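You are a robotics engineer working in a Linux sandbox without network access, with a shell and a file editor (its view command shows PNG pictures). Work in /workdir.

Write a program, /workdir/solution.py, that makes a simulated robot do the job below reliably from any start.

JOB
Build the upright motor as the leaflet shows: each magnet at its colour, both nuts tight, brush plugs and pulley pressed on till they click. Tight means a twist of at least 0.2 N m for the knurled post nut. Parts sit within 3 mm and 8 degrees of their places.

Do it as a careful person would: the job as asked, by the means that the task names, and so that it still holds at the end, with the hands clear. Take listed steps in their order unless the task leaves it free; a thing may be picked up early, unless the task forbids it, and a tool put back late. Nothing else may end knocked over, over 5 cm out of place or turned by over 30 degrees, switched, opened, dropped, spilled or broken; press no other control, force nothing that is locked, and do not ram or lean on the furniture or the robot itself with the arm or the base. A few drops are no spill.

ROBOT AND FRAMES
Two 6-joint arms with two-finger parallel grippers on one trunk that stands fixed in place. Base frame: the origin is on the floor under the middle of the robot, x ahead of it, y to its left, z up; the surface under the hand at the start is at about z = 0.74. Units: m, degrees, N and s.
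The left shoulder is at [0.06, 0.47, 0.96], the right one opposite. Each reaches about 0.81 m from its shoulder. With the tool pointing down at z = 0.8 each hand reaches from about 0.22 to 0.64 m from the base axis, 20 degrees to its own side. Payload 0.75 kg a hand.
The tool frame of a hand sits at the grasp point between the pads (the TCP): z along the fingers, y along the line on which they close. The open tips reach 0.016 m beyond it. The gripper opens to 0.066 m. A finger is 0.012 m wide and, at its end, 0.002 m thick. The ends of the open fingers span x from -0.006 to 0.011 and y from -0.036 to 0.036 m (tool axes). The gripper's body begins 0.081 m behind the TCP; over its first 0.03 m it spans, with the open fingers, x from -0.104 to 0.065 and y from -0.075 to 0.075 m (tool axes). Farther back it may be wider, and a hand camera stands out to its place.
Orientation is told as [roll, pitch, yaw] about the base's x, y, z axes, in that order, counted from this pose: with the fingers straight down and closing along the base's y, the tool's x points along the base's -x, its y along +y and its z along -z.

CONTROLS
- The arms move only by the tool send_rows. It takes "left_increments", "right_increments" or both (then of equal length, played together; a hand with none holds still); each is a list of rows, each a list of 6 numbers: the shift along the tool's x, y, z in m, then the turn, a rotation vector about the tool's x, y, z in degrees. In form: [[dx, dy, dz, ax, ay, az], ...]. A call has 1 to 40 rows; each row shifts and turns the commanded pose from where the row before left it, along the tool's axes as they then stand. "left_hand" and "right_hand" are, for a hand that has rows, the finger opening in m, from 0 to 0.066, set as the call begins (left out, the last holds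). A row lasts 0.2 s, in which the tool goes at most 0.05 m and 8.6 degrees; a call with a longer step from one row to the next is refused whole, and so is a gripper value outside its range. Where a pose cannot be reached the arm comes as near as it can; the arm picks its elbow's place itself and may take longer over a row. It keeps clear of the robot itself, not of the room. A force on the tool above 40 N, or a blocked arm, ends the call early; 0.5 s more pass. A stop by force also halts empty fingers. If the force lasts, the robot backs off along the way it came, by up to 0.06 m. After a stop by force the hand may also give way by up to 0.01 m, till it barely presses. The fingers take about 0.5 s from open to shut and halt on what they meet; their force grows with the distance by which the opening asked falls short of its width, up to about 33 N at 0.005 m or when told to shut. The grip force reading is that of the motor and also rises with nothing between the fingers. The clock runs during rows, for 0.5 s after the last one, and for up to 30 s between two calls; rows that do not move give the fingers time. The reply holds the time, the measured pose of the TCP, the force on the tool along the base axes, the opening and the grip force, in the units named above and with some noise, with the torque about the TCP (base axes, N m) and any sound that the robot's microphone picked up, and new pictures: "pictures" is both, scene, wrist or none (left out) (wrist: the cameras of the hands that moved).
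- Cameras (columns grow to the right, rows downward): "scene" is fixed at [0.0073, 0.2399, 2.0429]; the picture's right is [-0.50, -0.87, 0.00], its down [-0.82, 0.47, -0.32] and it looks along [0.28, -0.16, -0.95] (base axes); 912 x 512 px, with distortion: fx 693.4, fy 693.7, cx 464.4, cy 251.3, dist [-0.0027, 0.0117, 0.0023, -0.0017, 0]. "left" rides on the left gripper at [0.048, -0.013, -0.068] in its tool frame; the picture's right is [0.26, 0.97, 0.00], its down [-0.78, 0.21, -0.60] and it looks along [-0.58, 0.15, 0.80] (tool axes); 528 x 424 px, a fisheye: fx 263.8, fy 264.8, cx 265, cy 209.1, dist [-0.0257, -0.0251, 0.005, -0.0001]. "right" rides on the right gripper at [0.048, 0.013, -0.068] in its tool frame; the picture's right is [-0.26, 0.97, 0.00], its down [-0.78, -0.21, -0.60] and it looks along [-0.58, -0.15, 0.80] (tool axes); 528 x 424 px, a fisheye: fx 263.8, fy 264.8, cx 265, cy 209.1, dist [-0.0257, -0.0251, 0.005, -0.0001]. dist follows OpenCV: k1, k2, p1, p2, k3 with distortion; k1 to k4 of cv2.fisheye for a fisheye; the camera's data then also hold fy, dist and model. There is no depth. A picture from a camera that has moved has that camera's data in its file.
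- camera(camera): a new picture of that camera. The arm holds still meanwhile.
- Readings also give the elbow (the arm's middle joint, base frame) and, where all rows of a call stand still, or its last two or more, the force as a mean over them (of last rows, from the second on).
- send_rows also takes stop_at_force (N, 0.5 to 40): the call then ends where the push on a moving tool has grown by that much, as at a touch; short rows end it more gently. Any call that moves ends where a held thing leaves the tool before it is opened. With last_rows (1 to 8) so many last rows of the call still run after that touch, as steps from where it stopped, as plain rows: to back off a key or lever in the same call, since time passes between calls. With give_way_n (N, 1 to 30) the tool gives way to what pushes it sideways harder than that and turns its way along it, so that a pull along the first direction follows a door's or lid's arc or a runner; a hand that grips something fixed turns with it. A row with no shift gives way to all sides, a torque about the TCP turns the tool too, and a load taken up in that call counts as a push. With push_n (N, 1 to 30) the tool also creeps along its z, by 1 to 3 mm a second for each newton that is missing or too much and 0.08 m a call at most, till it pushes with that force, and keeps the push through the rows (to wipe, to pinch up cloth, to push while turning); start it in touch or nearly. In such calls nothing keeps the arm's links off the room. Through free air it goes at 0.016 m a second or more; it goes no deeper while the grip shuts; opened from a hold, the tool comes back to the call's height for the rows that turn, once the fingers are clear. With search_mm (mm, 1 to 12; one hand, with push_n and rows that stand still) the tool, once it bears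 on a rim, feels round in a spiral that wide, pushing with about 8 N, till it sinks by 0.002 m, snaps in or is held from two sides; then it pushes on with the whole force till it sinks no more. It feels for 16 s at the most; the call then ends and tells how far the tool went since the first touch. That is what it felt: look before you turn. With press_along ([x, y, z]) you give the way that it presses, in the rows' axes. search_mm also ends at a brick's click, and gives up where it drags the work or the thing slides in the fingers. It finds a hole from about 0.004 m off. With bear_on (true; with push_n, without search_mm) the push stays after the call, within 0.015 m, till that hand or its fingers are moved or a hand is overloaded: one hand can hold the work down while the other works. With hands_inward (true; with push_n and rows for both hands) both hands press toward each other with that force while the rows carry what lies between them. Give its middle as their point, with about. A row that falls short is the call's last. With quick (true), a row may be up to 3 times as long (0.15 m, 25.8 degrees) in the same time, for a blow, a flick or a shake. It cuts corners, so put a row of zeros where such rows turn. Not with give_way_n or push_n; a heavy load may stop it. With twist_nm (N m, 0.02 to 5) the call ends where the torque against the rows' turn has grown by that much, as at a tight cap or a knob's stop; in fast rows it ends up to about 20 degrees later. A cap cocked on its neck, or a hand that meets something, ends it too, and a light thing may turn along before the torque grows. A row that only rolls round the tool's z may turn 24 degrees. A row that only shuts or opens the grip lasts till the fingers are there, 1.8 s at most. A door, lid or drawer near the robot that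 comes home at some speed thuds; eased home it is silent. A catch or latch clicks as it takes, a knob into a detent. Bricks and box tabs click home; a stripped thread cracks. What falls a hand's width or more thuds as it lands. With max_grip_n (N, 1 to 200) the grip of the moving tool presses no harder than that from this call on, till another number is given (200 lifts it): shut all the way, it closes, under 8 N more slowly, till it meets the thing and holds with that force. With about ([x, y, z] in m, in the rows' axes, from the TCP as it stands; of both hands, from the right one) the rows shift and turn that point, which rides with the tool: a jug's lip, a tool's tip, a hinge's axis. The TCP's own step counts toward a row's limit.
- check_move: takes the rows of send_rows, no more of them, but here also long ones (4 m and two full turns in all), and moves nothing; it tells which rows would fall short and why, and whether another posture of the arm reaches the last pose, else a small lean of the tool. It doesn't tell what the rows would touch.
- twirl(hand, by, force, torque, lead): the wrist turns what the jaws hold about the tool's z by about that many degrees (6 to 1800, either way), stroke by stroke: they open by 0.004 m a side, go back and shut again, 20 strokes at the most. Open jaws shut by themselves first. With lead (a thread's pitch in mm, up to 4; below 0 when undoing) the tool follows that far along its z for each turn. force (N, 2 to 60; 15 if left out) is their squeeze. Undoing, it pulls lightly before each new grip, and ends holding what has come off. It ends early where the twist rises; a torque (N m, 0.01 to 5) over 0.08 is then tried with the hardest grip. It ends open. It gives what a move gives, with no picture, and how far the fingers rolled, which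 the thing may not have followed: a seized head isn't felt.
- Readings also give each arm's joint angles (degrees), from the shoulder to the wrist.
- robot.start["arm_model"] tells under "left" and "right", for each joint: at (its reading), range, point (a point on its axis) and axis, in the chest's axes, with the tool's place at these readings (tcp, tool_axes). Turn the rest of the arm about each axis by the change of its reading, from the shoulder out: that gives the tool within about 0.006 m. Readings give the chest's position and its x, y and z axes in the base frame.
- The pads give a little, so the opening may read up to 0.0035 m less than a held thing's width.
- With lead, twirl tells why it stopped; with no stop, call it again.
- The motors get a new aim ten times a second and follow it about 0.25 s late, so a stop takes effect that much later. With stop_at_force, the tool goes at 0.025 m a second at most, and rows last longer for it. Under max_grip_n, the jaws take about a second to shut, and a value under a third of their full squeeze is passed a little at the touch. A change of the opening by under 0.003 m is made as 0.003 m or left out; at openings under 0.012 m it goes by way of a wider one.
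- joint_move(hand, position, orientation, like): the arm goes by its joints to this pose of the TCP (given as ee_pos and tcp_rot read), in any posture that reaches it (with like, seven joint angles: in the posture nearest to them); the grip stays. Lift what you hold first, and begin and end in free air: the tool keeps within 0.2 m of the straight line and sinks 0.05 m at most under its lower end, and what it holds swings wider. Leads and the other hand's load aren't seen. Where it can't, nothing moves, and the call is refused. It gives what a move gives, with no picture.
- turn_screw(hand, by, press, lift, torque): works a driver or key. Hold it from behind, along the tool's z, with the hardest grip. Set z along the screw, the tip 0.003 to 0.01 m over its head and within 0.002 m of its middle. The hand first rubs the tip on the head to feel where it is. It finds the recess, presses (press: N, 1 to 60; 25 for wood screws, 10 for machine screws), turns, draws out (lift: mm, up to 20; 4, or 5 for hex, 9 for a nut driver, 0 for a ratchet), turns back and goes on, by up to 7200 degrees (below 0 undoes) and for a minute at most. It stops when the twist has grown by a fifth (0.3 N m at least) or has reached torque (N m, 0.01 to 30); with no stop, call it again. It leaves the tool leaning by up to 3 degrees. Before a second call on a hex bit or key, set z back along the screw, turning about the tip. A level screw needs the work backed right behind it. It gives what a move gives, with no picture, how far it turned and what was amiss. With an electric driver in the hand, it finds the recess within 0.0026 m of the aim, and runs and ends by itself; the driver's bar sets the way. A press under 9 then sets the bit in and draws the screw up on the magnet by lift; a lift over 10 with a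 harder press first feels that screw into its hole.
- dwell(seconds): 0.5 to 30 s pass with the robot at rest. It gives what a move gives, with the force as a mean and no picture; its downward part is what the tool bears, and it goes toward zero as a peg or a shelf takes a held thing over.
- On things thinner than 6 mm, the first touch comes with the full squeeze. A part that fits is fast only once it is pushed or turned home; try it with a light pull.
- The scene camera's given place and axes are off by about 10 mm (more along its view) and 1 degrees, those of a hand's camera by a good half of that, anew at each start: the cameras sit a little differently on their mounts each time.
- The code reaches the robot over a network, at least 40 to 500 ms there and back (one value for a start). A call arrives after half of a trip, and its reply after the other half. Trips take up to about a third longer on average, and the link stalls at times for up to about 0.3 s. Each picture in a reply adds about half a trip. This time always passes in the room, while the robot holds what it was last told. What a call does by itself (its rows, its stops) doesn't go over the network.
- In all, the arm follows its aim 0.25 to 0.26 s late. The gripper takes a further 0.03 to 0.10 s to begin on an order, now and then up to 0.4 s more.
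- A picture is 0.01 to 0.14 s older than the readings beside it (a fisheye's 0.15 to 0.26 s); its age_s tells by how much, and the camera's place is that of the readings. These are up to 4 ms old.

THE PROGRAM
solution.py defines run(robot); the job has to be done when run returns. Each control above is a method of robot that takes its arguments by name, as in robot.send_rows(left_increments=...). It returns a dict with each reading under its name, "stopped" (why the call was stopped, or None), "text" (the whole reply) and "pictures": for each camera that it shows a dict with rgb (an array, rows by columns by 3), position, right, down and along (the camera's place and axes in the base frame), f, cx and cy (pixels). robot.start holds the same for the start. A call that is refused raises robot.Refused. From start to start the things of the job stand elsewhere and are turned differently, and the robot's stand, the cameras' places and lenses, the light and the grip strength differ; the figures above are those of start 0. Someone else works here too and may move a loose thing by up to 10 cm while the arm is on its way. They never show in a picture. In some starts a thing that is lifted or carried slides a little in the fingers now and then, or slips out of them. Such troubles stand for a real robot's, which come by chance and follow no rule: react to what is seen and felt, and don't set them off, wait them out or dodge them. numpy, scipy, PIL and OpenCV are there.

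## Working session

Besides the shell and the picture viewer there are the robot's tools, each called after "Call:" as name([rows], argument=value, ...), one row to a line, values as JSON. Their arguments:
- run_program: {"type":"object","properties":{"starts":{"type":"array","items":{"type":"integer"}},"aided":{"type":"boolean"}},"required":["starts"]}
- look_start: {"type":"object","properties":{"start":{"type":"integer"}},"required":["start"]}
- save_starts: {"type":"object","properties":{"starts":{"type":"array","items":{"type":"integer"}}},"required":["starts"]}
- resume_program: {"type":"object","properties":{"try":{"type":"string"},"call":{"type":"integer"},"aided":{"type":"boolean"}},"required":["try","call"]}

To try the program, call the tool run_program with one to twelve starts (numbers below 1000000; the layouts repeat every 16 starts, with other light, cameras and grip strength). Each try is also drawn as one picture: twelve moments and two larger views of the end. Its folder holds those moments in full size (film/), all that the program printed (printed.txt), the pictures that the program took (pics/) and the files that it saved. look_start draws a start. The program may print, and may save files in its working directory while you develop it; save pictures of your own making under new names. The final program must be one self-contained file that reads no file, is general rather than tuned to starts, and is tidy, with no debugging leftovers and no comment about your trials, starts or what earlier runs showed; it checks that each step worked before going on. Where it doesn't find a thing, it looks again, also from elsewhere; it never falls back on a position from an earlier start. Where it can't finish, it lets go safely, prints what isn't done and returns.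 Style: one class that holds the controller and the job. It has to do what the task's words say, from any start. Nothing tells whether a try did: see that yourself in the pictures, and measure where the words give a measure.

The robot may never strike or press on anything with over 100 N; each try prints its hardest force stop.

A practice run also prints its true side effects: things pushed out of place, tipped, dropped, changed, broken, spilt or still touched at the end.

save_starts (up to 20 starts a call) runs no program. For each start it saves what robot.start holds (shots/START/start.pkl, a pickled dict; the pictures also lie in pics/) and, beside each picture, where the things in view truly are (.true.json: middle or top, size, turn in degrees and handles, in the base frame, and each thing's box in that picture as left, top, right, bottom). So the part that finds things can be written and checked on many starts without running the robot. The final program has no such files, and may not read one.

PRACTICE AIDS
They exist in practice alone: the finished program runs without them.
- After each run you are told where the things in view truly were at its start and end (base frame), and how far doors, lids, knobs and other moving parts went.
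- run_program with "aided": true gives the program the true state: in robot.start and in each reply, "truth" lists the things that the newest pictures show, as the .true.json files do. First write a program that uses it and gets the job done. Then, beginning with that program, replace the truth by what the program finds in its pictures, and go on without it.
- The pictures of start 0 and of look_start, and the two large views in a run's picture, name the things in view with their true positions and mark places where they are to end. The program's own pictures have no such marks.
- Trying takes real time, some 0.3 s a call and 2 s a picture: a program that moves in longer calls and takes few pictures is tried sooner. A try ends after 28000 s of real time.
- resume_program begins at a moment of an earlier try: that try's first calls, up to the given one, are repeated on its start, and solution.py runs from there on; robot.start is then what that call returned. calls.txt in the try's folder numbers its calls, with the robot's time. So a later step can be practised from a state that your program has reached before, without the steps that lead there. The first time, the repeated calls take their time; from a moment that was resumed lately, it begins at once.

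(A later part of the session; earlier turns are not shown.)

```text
truly, at the end (base frame, m): steel yoke ring middle [0.399, -0.09, 0.77], turned -82.0 degrees; red magnet middle [0.399, -0.071, 0.776], turned 89.0 degrees; blue magnet middle [0.398, -0.11, 0.776], turned -89.0 degrees; copper armature middle [0.399, -0.09, 0.804], turned -119.0 degrees; brown bearing bridge middle [0.399, -0.091, 0.819], turned -91.0 degrees; knurled post nut middle [0.399, -0.136, 0.829], turned -81.0 degrees; knurled post nut middle [0.4, -0.044, 0.829], turned 152.0 degrees; black brush plug middle [0.4, -0.076, 0.822], turned -59.0 degrees; black brush plug middle [0.399, -0.105, 0.822], turned 71.0 degrees; yellow drive pulley middle [0.399, -0.09, 0.846], turned -120.0 degrees; blue mailer front wall middle [0.284, 0.445, 0.741], turned to 0.0 degrees (shut 90.0, open 0.0); blue mailer middle [0.377, 0.445, 0.741], turned -90.0 degrees; blue mailer right front ear middle [0.285, 0.313, 0.741], turned to -0.0 degrees (shut 90.0, open 0.0); blue mailer right outer wall middle [0.377, 0.305, 0.741], turned to 0.0 degrees (shut 90.0, open 0.0); blue mailer left front ear middle [0.285, 0.577, 0.741], turned to -0.0 degrees (shut 90.0, open 0.0); blue mailer right wall top middle [0.377, 0.27, 0.741], turned to 0.0 degrees (shut 90.0, open 0.0)
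truly, parts that move: blue mailer right inner wall turns from 90 (shut) to 0 (open) degrees: 0 at the start, 0 to 0 on the way, 0 at the end; blue mailer right wall top turns from 90 (shut) to 0 (open) degrees: 0 at the start, 0 to 0 on the way, 0 at the end; blue mailer right outer wall turns from 90 (shut) to 0 (open) degrees: 0 at the start, 0 to 0 on the way, 0 at the end; blue mailer right front ear turns from 90 (shut) to 0 (open) degrees: -0 at the start, -0 to -0 on the way, -0 at the end; blue mailer right back ear turns from 90 (shut) to 0 (open) degrees: 0 at the start, 0 to 0 on the way, 0 at the end; blue mailer front wall turns from 90 (shut) to 0 (open) degrees: 0 at the start, 0 to 0 on the way, 0 at the end; blue mailer left front ear turns from 90 (shut) to 0 (open) degrees: -0 at the start, -0 to -0 on the way, -0 at the end; blue mailer right lid wing turns from 90 (shut) to 0 (open) degrees: 0 at the start, 0 to 0 on the way, 0 at the end
The motor is built.

start 331: the program ran to its end; ended at 1913 s after 734 calls; force stops 1, the hardest at 47 N; side effects: none; picture: runs/061_start331/film.png
truly, at the start (base frame, m): steel yoke ring middle [0.603, 0.085, 0.756], turned 129.0 degrees; red magnet middle [0.378, 0.295, 0.759], turned -155.0 degrees; blue magnet middle [0.307, 0.132, 0.759], turned 86.0 degrees; copper armature middle [0.345, -0.036, 0.789], turned 137.0 degrees; white thrust collar middle [0.321, 0.205, 0.744], turned 12.0 degrees; brown bearing bridge middle [0.417, 0.231, 0.744], turned -164.0 degrees; knurled post nut middle [0.364, 0.12, 0.746], turned 50.0 degrees; knurled post nut middle [0.31, -0.127, 0.746], turned 152.0 degrees; black brush plug middle [0.488, -0.074, 0.746], turned -166.0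 degrees; black brush plug middle [0.438, -0.15, 0.746], turned 13.0 degrees; yellow drive pulley middle [0.365, -0.041, 0.746], turned 64.0 degrees; motor foot middle [0.45, 0.06, 0.786], turned -90.0 degrees; blue mailer right inner wall middle [0.427, 0.386, 0.741], turned to 0.0 degrees (shut 90.0, open 0.0); drilled parts block middle [0.585, -0.04, 0.751], turned -90.0 degrees; blue mailer right wall top middle [0.427, 0.42, 0.741], turned to 0.0 degrees (shut 90.0, open 0.0); blue mailer right front ear middle [0.335, 0.463, 0.741], turned to -0.0 degrees (shut 90.0, open 0.0)
truly, at the end (base frame, m): steel yoke ring middle [0.444, 0.059, 0.77], turned 80.0 degrees; red magnet middle [0.445, 0.077, 0.776], turned 83.0 degrees; blue magnet middle [0.443, 0.039, 0.776], turned -91.0 degrees; copper armature middle [0.444, 0.058, 0.804], turned 102.0 degrees; brown bearing bridge middle [0.444, 0.058, 0.819], turned 84.0 degrees; knurled post nut middle [0.448, 0.104, 0.829], turned 54.0 degrees; knurled post nut middle [0.44, 0.013, 0.829], turned 158.0 degrees; black brush plug middle [0.445, 0.072, 0.822], turned -106.0 degrees; black brush plug middle [0.442, 0.043, 0.822], turned -109.0 degrees; yellow drive pulley middle [0.444, 0.058, 0.846], turned 14.0 degrees; blue mailer right front ear middle [0.335, 0.463, 0.741], turned to -0.0 degrees (shut 90.0, open 0.0); blue mailer right wall top middle [0.427, 0.42, 0.741], turned to 0.0 degrees (shut 90.0, open 0.0); blue mailer right inner wall middle [0.427, 0.386, 0.741], turned to 0.0 degrees (shut 90.0, open 0.0); blue mailer right outer wall middle [0.427, 0.455, 0.741], turned to 0.0 degrees (shut 90.0, open 0.0); blue mailer front wall middle [0.334, 0.595, 0.741], turned to 0.0 degrees (shut 90.0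, open 0.0); blue mailer middle [0.427, 0.595, 0.741], turned -90.0 degrees
truly, parts that move: blue mailer right inner wall turns from 90 (shut) to 0 (open) degrees: 0 at the start, 0 to 0 on the way, 0 at the end; blue mailer right wall top turns from 90 (shut) to 0 (open) degrees: 0 at the start, 0 to 0 on the way, 0 at the end; blue mailer right front ear turns from 90 (shut) to 0 (open) degrees: -0 at the start, -0 to -0 on the way, -0 at the end; blue mailer right outer wall turns from 90 (shut) to 0 (open) degrees: 0 at the start, 0 to 0 on the way, 0 at the end; blue mailer front wall turns from 90 (shut) to 0 (open) degrees: 0 at the start, 0 to 0 on the way, 0 at the end; blue mailer right back ear turns from 90 (shut) to 0 (open) degrees: 0 at the start, 0 to 0 on the way, 0 at the end; blue mailer right lid wing turns from 90 (shut) to 0 (open) degrees: 0 at the start, 0 to 0 on the way, 0 at the end
collar: the collar cannot be made out between the fingers
collar: the collar cannot be made out between the fingers
collar: the collar cannot be made out between the fingers
collar: the collar cannot be made out between the fingers
collar: the left arm was stopped in row 1 (left hand): the force on the tool passed its limit at 47 N (the readings are from after the stop); the commanded pose is now the measured one
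collar: the collar cannot be made out between the fingers
collar: the collar cannot be made out between the fingers
collar: the collar cannot be made out between the fingers
The motor is built.

start 333: the program ran to its end; ended at 1441 s after 562 calls; force stops 0; side effects: none; picture: runs/061_start333/film.png
truly, at the start (base frame, m): steel yoke ring middle [0.481, 0.306, 0.756], turned 70.0 degrees; red magnet middle [0.411, 0.301, 0.759], turned -25.0 degrees; blue magnet middle [0.383, 0.246, 0.759], turned 140.0 degrees; copper armature middle [0.442, 0.219, 0.789], turned 11.0 degrees; white thrust collar middle [0.434, 0.006, 0.744], turned -47.0 degrees; brown bearing bridge middle [0.636, 0.235, 0.744], turned -106.0 degrees; knurled post nut middle [0.408, 0.079, 0.746], turned -29.0 degrees; knurled post nut middle [0.426, -0.046, 0.746], turned -65.0 degrees; black brush plug middle [0.492, 0.002, 0.746], turned -137.0 degrees; black brush plug middle [0.662, -0.088, 0.746], turned -25.0 degrees; yellow drive pulley middle [0.506, -0.063, 0.746], turned -150.0 degrees; motor foot middle [0.5, 0.11, 0.786], turned -90.0 degrees; blue mailer right inner wall middle [0.477, 0.436, 0.741], turned to 0.0 degrees (shut 90.0, open 0.0); drilled parts block middle [0.635, 0.01, 0.751], turned -90.0 degrees; blue mailer right wall top middle [0.477, 0.47, 0.741], turned to 0.0 degrees (shut 90.0, open 0.0); blue mailer right front ear middle [0.385, 0.513, 0.741], turned to -0.0 degrees (shut 90.0, open 0.0)
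truly, at the end (base frame, m): steel yoke ring middle [0.496, 0.11, 0.77], turned 26.0 degrees; red magnet middle [0.497, 0.128, 0.776], turned 86.0 degrees; blue magnet middle [0.496, 0.09, 0.776], turned -92.0 degrees; copper armature middle [0.497, 0.11, 0.804], turned -47.0 degrees; brown bearing bridge middle [0.496, 0.11, 0.819], turned -92.0 degrees; knurled post nut middle [0.495, 0.064, 0.829], turned -41.0 degrees; knurled post nut middle [0.498, 0.156, 0.829], turned -21.0 degrees; black brush plug middle [0.496, 0.096, 0.822], turned 47.0 degrees; black brush plug middle [0.496, 0.125, 0.822], turned -37.0 degrees; yellow drive pulley middle [0.497, 0.11, 0.846], turned 133.0 degrees; blue mailer right front ear middle [0.385, 0.513, 0.741], turned to -0.0 degrees (shut 90.0, open 0.0); blue mailer right inner wall middle [0.477, 0.436, 0.741], turned to 0.0 degrees (shut 90.0, open 0.0); blue mailer right wall top middle [0.477, 0.47, 0.741], turned to 0.0 degrees (shut 90.0, open 0.0); blue mailer right outer wall middle [0.477, 0.505, 0.741], turned to 0.0 degrees (shut 90.0, open 0.0); blue mailer right back ear middle [0.569, 0.513, 0.741], turned to 0.0 degrees (shut 90.0, open 0.0); blue mailer middle [0.477, 0.645, 0.741], turned -90.0 degrees
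truly, parts that move: blue mailer right inner wall turns from 90 (shut) to 0 (open) degrees: 0 at the start, 0 to 0 on the way, 0 at the end; blue mailer right wall top turns from 90 (shut) to 0 (open) degrees: 0 at the start, 0 to 0 on the way, 0 at the end; blue mailer right front ear turns from 90 (shut) to 0 (open) degrees: -0 at the start, -0 to -0 on the way, -0 at the end; blue mailer right outer wall turns from 90 (shut) to 0 (open) degrees: 0 at the start, 0 to 0 on the way, 0 at the end; blue mailer front wall turns from 90 (shut) to 0 (open) degrees: 0 at the start, 0 to 0 on the way, 0 at the end; blue mailer right back ear turns from 90 (shut) to 0 (open) degrees: 0 at the start, 0 to 0 on the way, 0 at the end; blue mailer right lid wing turns from 90 (shut) to 0 (open) degrees: 0 at the start, 0 to 0 on the way, 0 at the end
The motor is built.
```

```bash
cd /workdir && ls && cmp solution.py dev/final.py && wc -l solution.py && ls runs | tail -15 && cat runs/061_start331/printed.txt | head -80
```

```text
build
dev
pics
py
runs
shots
show
solution.py
src
src_026
src_038
src_042
src_043
src_045
src_048
src_049
src_050
src_052
src_055
src_061
start0
v
1882 solution.py
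060_start6
060_start8
060_start9
061_start318
061_start319
061_start320
061_start321
061_start322
061_start323
061_start324
061_start325
061_start326
061_start327
061_start331
061_start333
collar: the collar cannot be made out between the fingers
collar: the collar cannot be made out between the fingers
collar: the collar cannot be made out between the fingers
collar: the collar cannot be made out between the fingers
collar: the left arm was stopped in row 1 (left hand): the force on the tool passed its limit at 47 N (the readings are from after the stop); the commanded pose is now the measured one
collar: the collar cannot be made out between the fingers
collar: the collar cannot be made out between the fingers
collar: the collar cannot be made out between the fingers
The motor is built.
```

```bash
cd /workdir && cat runs/061_start321/printed.txt | head -80
```

```text
left nut: the left nut is not on its seat
right nut: the motor foot is not where it was
The motor is built.
```

View /workdir/runs/061_start331/film.png

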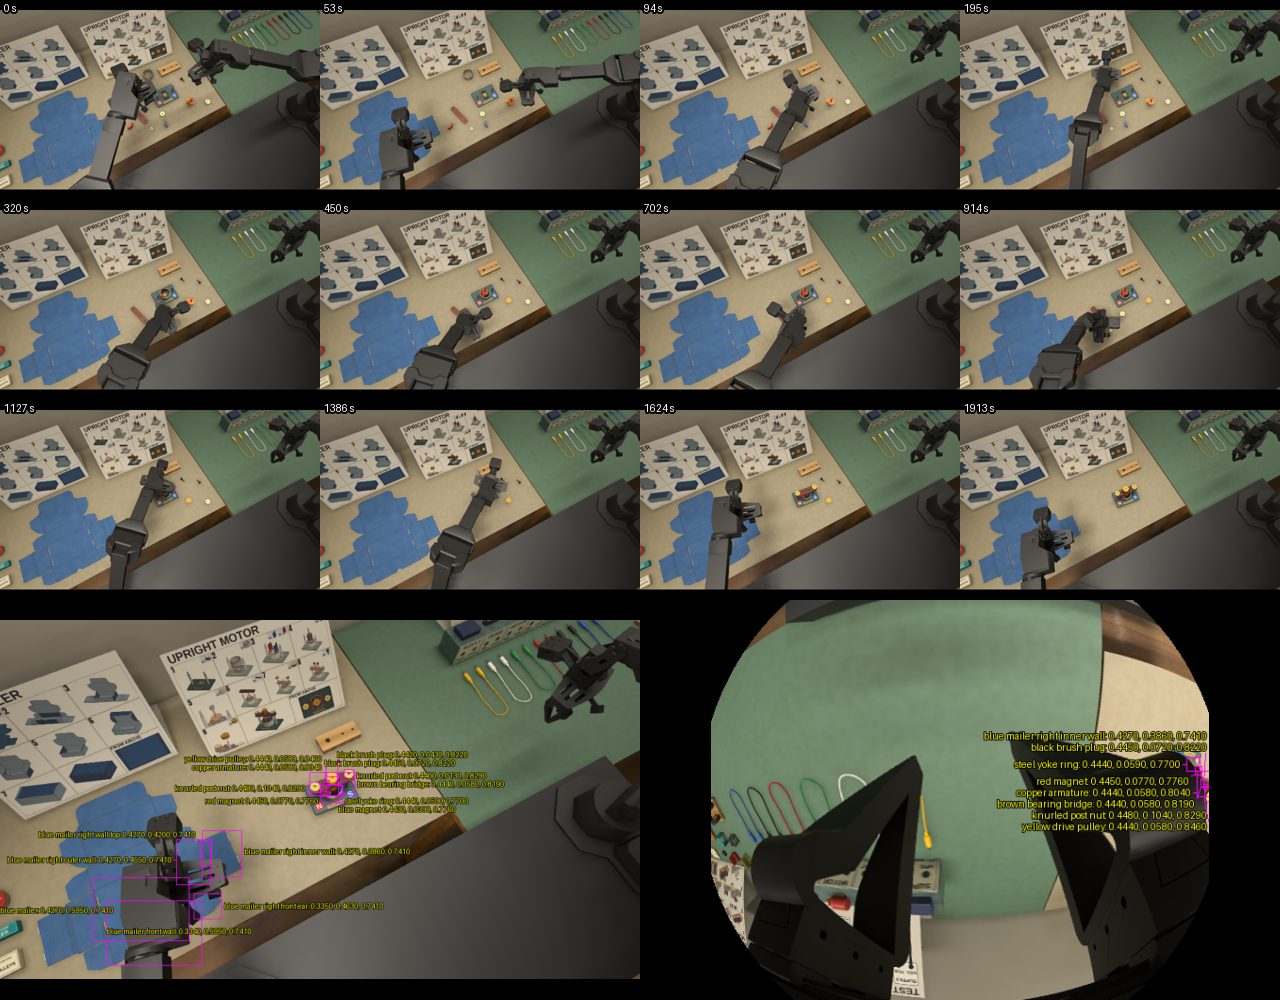

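View /workdir/runs/061_start321/film.png

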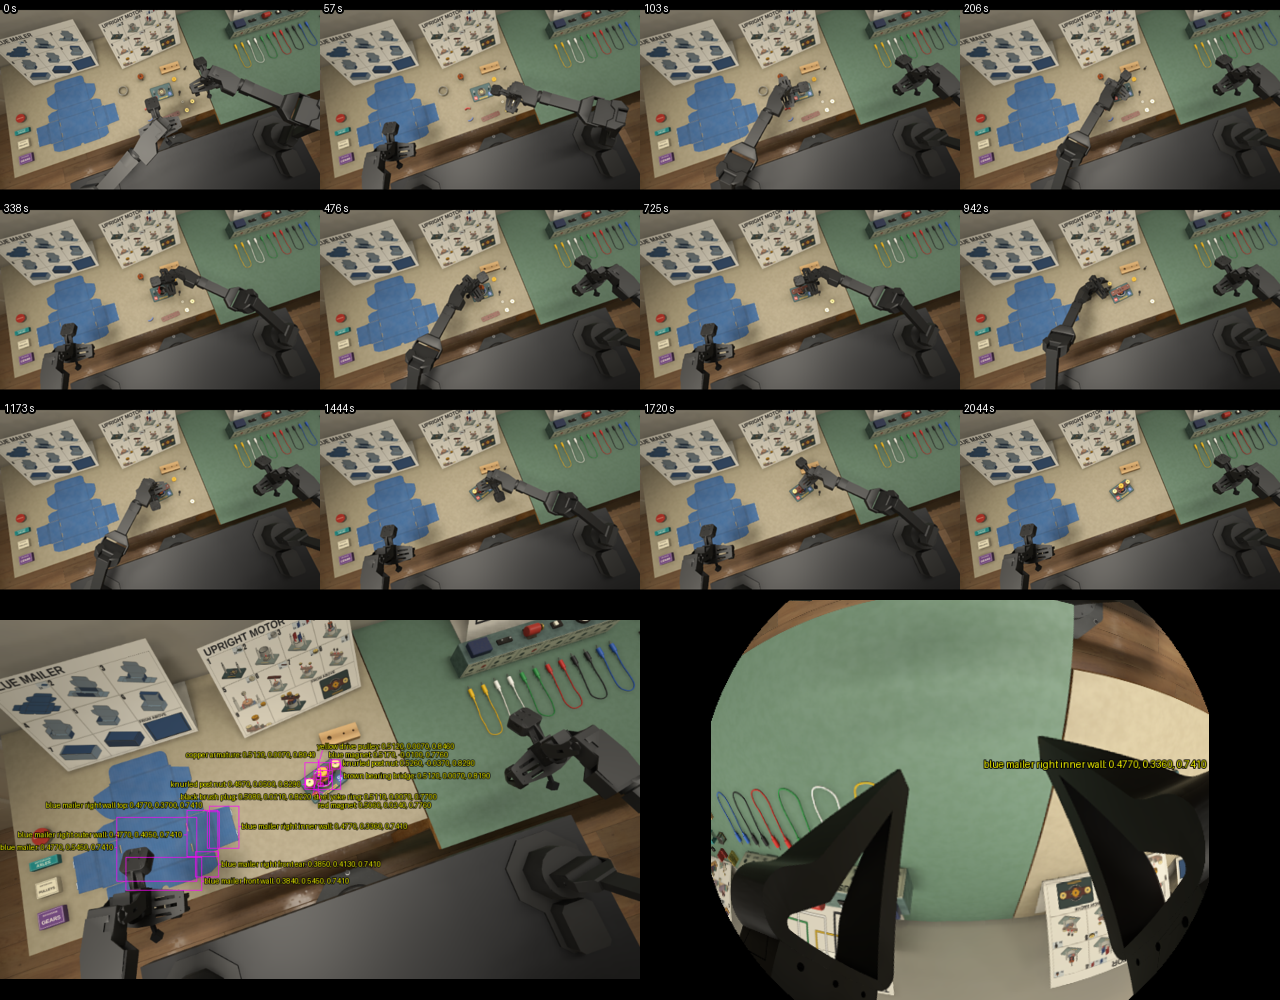

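```bash
cd /workdir && ls runs/061_start331 runs/061_start331/film; ls runs/061_start331/pics | wc -l; cat dev/pics.py; head -5 runs/061_start331/calls.txt; wc -l runs/061_start331/calls.txt
```

```text
runs/061_start331:
calls.txt
film
film.png
pics
printed.txt
solution.py

runs/061_start331/film:
00_0s.png
01_53s.png
02_94s.png
03_195s.png
04_320s.png
05_450s.png
06_702s.png
07_914s.png
08_1127s.png
09_1386s.png
10_1624s.png
11_1913s.png
332
import cv2,numpy as np,sys
r=sys.argv[1]; ims=[]
import glob
for n in sys.argv[2:]:
    f=glob.glob(f'/workdir/runs/{r}/pics/{int(n):03d}_*.png')[0]; im=cv2.imread(f)[::-1,::-1].copy(); im=cv2.resize(im,(396,318)); cv2.putText(im,n,(5,20),0,.7,(0,255,255),2); ims.append(im)
while len(ims)%4: ims.append(ims[0]*0)
cv2.imwrite('/workdir/v/a.png',np.vstack([np.hstack(ims[i:i+4]) for i in range(0,len(ims),4)]))
1 7.2 s send_rows
2 11.3 s send_rows
3 12.3 s send_rows
4 17.7 s send_rows
5 18.6 s send_rows
734 runs/061_start331/calls.txt
```

```bash
cd /workdir && ls runs/061_start331/pics | head -8; ls runs/061_start331/pics | grep -c png; python3 - <<'E'
import glob,json
for f in sorted(glob.glob('/workdir/runs/061_start331/pics/*.json'))[:2]:
    print(f, open(f).read()[:600])
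E
grep -n -i "camera" runs/061_start331/calls.txt | head -3; sed -n 150,330p runs/061_start331/calls.txt | awk '{printf "%s:%s:%s ",$1,$2,substr($4,1,4)}'
```

```text
000_left.json
000_left.png
000_right.json
000_right.png
000_scene.json
000_scene.png
004_right.json
004_right.png
166
/workdir/runs/061_start331/pics/000_left.json {"position": [0.3029, 0.2179, 1.1296], "right": [-0.2533, 0.9673, 0.0165], "down": [0.7869, 0.1961, 0.585], "along": [0.5627, 0.1611, -0.8109], "f": 263.8, "cx": 265.0, "cy": 209.1, "fy": 264.8, "dist": [-0.0257, -0.0251, 0.005, -0.0001], "model": "fisheye", "age_s": 0.217}
/workdir/runs/061_start331/pics/000_right.json {"position": [0.3013, -0.0444, 1.092], "right": [0.2497, 0.968, -0.0237], "down": [0.7866, -0.1885, 0.588], "along": [0.5647, -0.1654, -0.8085], "f": 263.8, "cx": 265.0, "cy": 209.1, "fy": 264.8, "dist": [-0.0257, -0.0251, 0.005, -0.0001], "model": "fisheye", "age_s": 0.201}
150:419.9:send 151:422.4:send 152:424.3:send 153:426.9:send 154:429.4:send 155:430.9:send 156:432.7:send 157:435.2:send 158:436.1:send 159:438.8:send 160:445.3:send 161:446.2:send 162:448.6:send 163:449.5:send 164:451.6:send 165:454.1:send 166:455.8:send 167:458.1:send 168:459.0:send 169:467.7:send 170:470.2:send 171:472.8:send 172:475.3:send 173:476.2:send 174:479.2:send 175:481.7:send 176:482.6:send 177:484.0:send 178:493.1:send 179:494.0:send 180:495.7:send 181:497.9:send 182:500.4:send 183:502.9:send 184:505.7:send 185:510.6:send 186:511.5:send 187:513.6:send 188:514.5:send 189:516.6:send 190:519.1:send 191:520.8:send 192:523.0:send 193:523.9:send 194:532.8:send 195:534.6:send 196:537.1:send 197:539.6:send 198:540.5:send 199:543.5:send 200:546.0:send 201:546.9:send 202:548.4:send 203:557.6:send 204:559.3:send 205:560.2:send 206:561.9:send 207:564.0:send 208:567.0:send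 209:569.5:send 210:572.3:send 211:576.0:send 212:576.9:send 213:579.0:send 214:580.0:send 215:581.8:send 216:584.3:send 217:586.0:send 218:588.1:send 219:589.0:send 220:597.9:send 221:600.5:send 222:603.0:send 223:605.5:send 224:606.4:send 225:609.4:send 226:611.9:send 227:614.4:send 228:615.3:send 229:616.6:send 230:625.8:send 231:626.7:send 232:628.4:send 233:630.5:send 234:632.7:send 235:635.2:send 236:637.9:send 237:645.4:send 238:646.4:send 239:648.5:send 240:649.4:send 241:651.4:send 242:653.1:send 243:655.4:send 244:656.3:send 245:665.3:send 246:666.6:send 247:669.1:send 248:671.6:send 249:672.5:send 250:675.5:send 251:678.0:send 252:680.5:send 253:681.4:send 254:682.8:send 255:692.0:send 256:693.5:send 257:694.4:send 258:696.1:send 259:698.2:send 260:699.3:send 261:702.4:send 262:710.5:send 263:711.4:send 264:713.4:send 265:714.3:send 266:716.2:send 267:718.7:send 268:720.4:send 269:722.7:send 270:723.6:send 271:731.7:send 272:734.2:send 273:736.8:send 274:737.7:send 275:740.5:send 276:743.0:send 277:743.9:send 278:745.3:send 279:753.7:send 280:754.6:send 281:756.4:send 282:758.9:send 283:761.4:send 284:763.5:send 285:765.3:send 286:767.8:send 287:770.7:send 288:778.0:send 289:778.9:send 290:781.2:send 291:782.1:send 292:783.9:send 293:785.6:send 294:787.8:send 295:788.7:send 296:797.4:send 297:799.9:send 298:802.4:send 299:803.3:send 300:806.3:send 301:808.8:send 302:811.3:send 303:813.8:send 304:816.3:send 305:817.2:send 306:820.2:send 307:822.7:send 308:825.2:send 309:826.1:send 310:835.2:send 311:836.1:send 312:837.8:send 313:840.1:send 314:842.6:send 315:845.1:send 316:848.0:send 317:853.7:send 318:854.6:send 319:856.9:send 320:857.8:send 321:859.6:send 322:862.1:send 323:864.6:send 324:866.4:send 325:868.5:send 326:869.4:send 327:878.3:send 328:883.5:send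 329:886.0:send 330:888.5:send 
```

```bash
cd /workdir && grep -n "cannot be made out" solution.py; grep -n "^    def \|^def \|^class " solution.py
```

```text
1631:            raise RuntimeError(f'the {part.name} cannot be made out between the fingers')
20:def shift(x=0.0, y=0.0, z=0.0):
26:def turn(axis, angle):
35:def from_six(six):
42:def to_six(pose):
46:def invert(pose):
53:def apply(pose, points):
57:def blend(a, b, share):
62:def length(vectors):
66:def heading(vector):
70:def wrap(angle):
74:def tilt(pose):
78:def lattice(spans, steps):
83:def forward(shoulder, q):
90:def joints(shoulder, tool):
108:def arc_edge(at, radius, z, step, start=0, end=360):
114:def line_edge(a, b, step):
120:def polar(radius, angle):
124:def prism(radius, low, high, at=(0, 0), half=None, bore=0, holes=(), arc=None, edges='top bottom sides',
138:    def rim(z, with_holes):
166:def convex(vertices, lines=()):
172:def placed(solid, pose):
174:    def flat(x, y):
185:def within(solid, points, pad):
198:def outline(body, eye):
215:def hidden(body, points, eye, pad=-0.15):
240:def skin_of(body):
244:def finger(side):
246:    def mirrored(points):
263:def fingers(opening):
301:def make_view(picture):
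307:def project(view, points):
316:def in_picture(view, pixels, margin=4):
323:def in_sight(view, points, others=(), pad=0.4):
331:def colours_at(view, pixels):
337:def visible_edges(view, body, pose, others=()):
350:def hue_first(colours):
354:def nearest_edges(view, pixels, normals, reach, vivid=False):
370:def edge_maps(view, blur, vivid):
382:def match_edges(view, maps, body, pose, shifts, others, samples):
396:def best_first(matches):
400:def search(view, body, poses, shifts, blur, others=(), samples=100):
407:def fit(views, body, pose, spread, others=(), frame=None, prior=None, reaches=(4, 3, 2, 2)):
442:def best_fit(views, body, poses, spread, others=(), **options):
447:def table_map(view, corner, size, cell, height):
456:def edge_plan(views, corner, size, height):
469:def match_on_plan(plan_at, body, pose):
483:def tint(view, body, pose, others=()):
496:def foot_pattern(yaw, cell):
509:def spot_motor(view, body, table, riders):
531:def fit_motor(view, body, pose, doubt, others):
537:def locate_camera(picture, nominal, opening):
553:def on_side(height, middle, way=90):
557:def upside_down(height):
561:def is_lying(pose):
565:def kind_of(body, colour, width, hold, rests, spins=ALL_ROUND, bearings=(0,), raised=3, spare_holds=(), skews=(0,),
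586:def magnet(colour):
630:def mouth_at(height, play, host=None, aside=0):
652:def turns_freely(kind, pose):
656:def yaws_of(kind, rest, step):
661:def lines_up(kind, seat, pose, lenience=1.0):
668:def carries_for(kind, toppled):
687:def equivalents(kind, poses, skews=(0,)):
695:def clearance(body, pose, cloud):
701:def fit_resting(views, kind, poses, others, unevenness=0.3):
708:def likely_places(plan_at, free, kind, rest):
720:def clearest(views, kind, pose, others):
726:def ways_to_rest(views, kind, rest, place, others):
733:def relief(bodies, points):
743:def ways_to_perch(views, kind, motor):
768:def examine(views, kind, pose, others, perched=False):
799:def poor_sight(tools, kind):
805:def cheapest_chain(start, table, seat, must_stop):
826:class MotorBuilder:
829:    def __init__(self, robot):
846:    def reading(self, hand):
851:    def angles(self, hand):
855:    def aims(self, hand):
859:    def tool(self, hand):
864:    def carried(self, hand):
868:    def opening(self, hand):
871:    def wrist_torque(self, hand):
875:    def camera_mount(self, hand):
882:    def look(self, hand):
888:    def situate(self, view):
897:    def play(self, hand, rows, end, opening=None, **options):
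918:    def send(self, hand, path, rest=1, may_stop=False, **options):
940:    def roll(self, hand, angle, step, wait=0, **options):
950:    def squeeze(self, hand, opening, **options):
953:    def reachable(self, hand, tool, reach=590):
959:    def aloft(self, hand, tool):
967:    def travel(self, hand, goal, opening=None, rest=1):
986:    def park(self, hand):
992:    def make_way_for(self, hand):
997:    def nearer_hand(self, pose):
1000:    def look_at(self, hand, place, distance, bearing=0, slant=25, roll=0):
1017:    def glide(self, hand, goal, pace=8.0, **options):
1026:    def lift(self, hand, height):
1029:    def settle(self, hand, goal, tolerance=1.2, tries=5, point=FINGERTIP):
1041:    def steer(self, hand, q, point, way, spin=0.0):
1049:    def bounce(self, hand, q, height=22.0, guided=False):
1062:    def loaded(self, hand, q, point, force):
1070:    def strain(self, hand, tools):
1082:    def scenery(self, *without):
1087:    def motor(self):
1092:    def on_motor(self, pose):
1095:    def cloud(self, without):
1098:    def crowding(self, hand, tool, opening, cloud):
1107:    def free_opening(self, hand, tool, part):
1119:    def free_places(self, part, rest):
1128:    def route(self, part, rest, must_stop=False):
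1172:    def plan_carry(self, part):
1189:    def easiest(self, hand, tools, part, opening, costs=0):
1198:    def stance_over(self, part, point, opening):
1207:    def place_for(self, hand):
1219:    def note_sighting(self, view, found):
1246:    def move_motor(self, foot):
1252:    def find_foot(self, hand):
1265:    def sight_motor(self, view, doubt):
1270:    def survey(self, hand):
1285:    def get_bearings(self):
1298:    def spot_parts(self, views, parts, middle, span):
1324:    def spot_on_motor(self, part):
1340:    def lose(self, part, near, how):
1344:    def find(self, part):
1361:    def refit_loose(self, part, view, doubt):
1369:    def confirm(self, part, view, doubt):
1379:    def confirm_neighbours(self, part, view):
1390:    def fit_held(self, hand, view, loosened):
1422:    def check_way_round(self, hand, view):
1437:    def refit_held(self, hand, view):
1451:    def refit_motor(self, view):
1468:    def refit_host(self, part, view):
1479:    def gap_under(self, part, view):
1492:    def check_seated(self, hand, part, proud):
1506:    def reach_for(self, part, plan):
1536:    def pick(self, part, plan):
1553:    def let_go(self, hand, pose):
1560:    def set_down(self, hand, pose):
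1570:    def nudge(self, bar):
1597:    def empty_hands(self):
1604:    def over_seat(self, seat, mouth, height=0):
1613:    def align(self, part, plan):
1633:    def thread(self, hand, place, play, depth, doubt, pecks):
1669:    def lower(self, hand, goal):
1674:    def slide(self, hand, goal):
1682:    def enter(self, hand, seat, doubt, pecks):
1696:    def put_in(self, part, plan):
1711:    def bring(self, part):
1728:    def press(self, hand, point, most):
1737:    def press_home(self, part):
1757:    def nut_stance(self, hand, nut, height):
1763:    def leave_nut(self, hand, nut, why):
1768:    def wind_back(self, hand, nut, angle, point):
1779:    def tighten(self, hand, nut):
1794:    def start_thread(self, hand):
1806:    def run_down(self, hand, nut):
1827:    def screw_down(self, nut):
1844:    def install(self, part):
1863:    def stand_clear(self):
1873:    def build(self):
1881:def run(robot):
```

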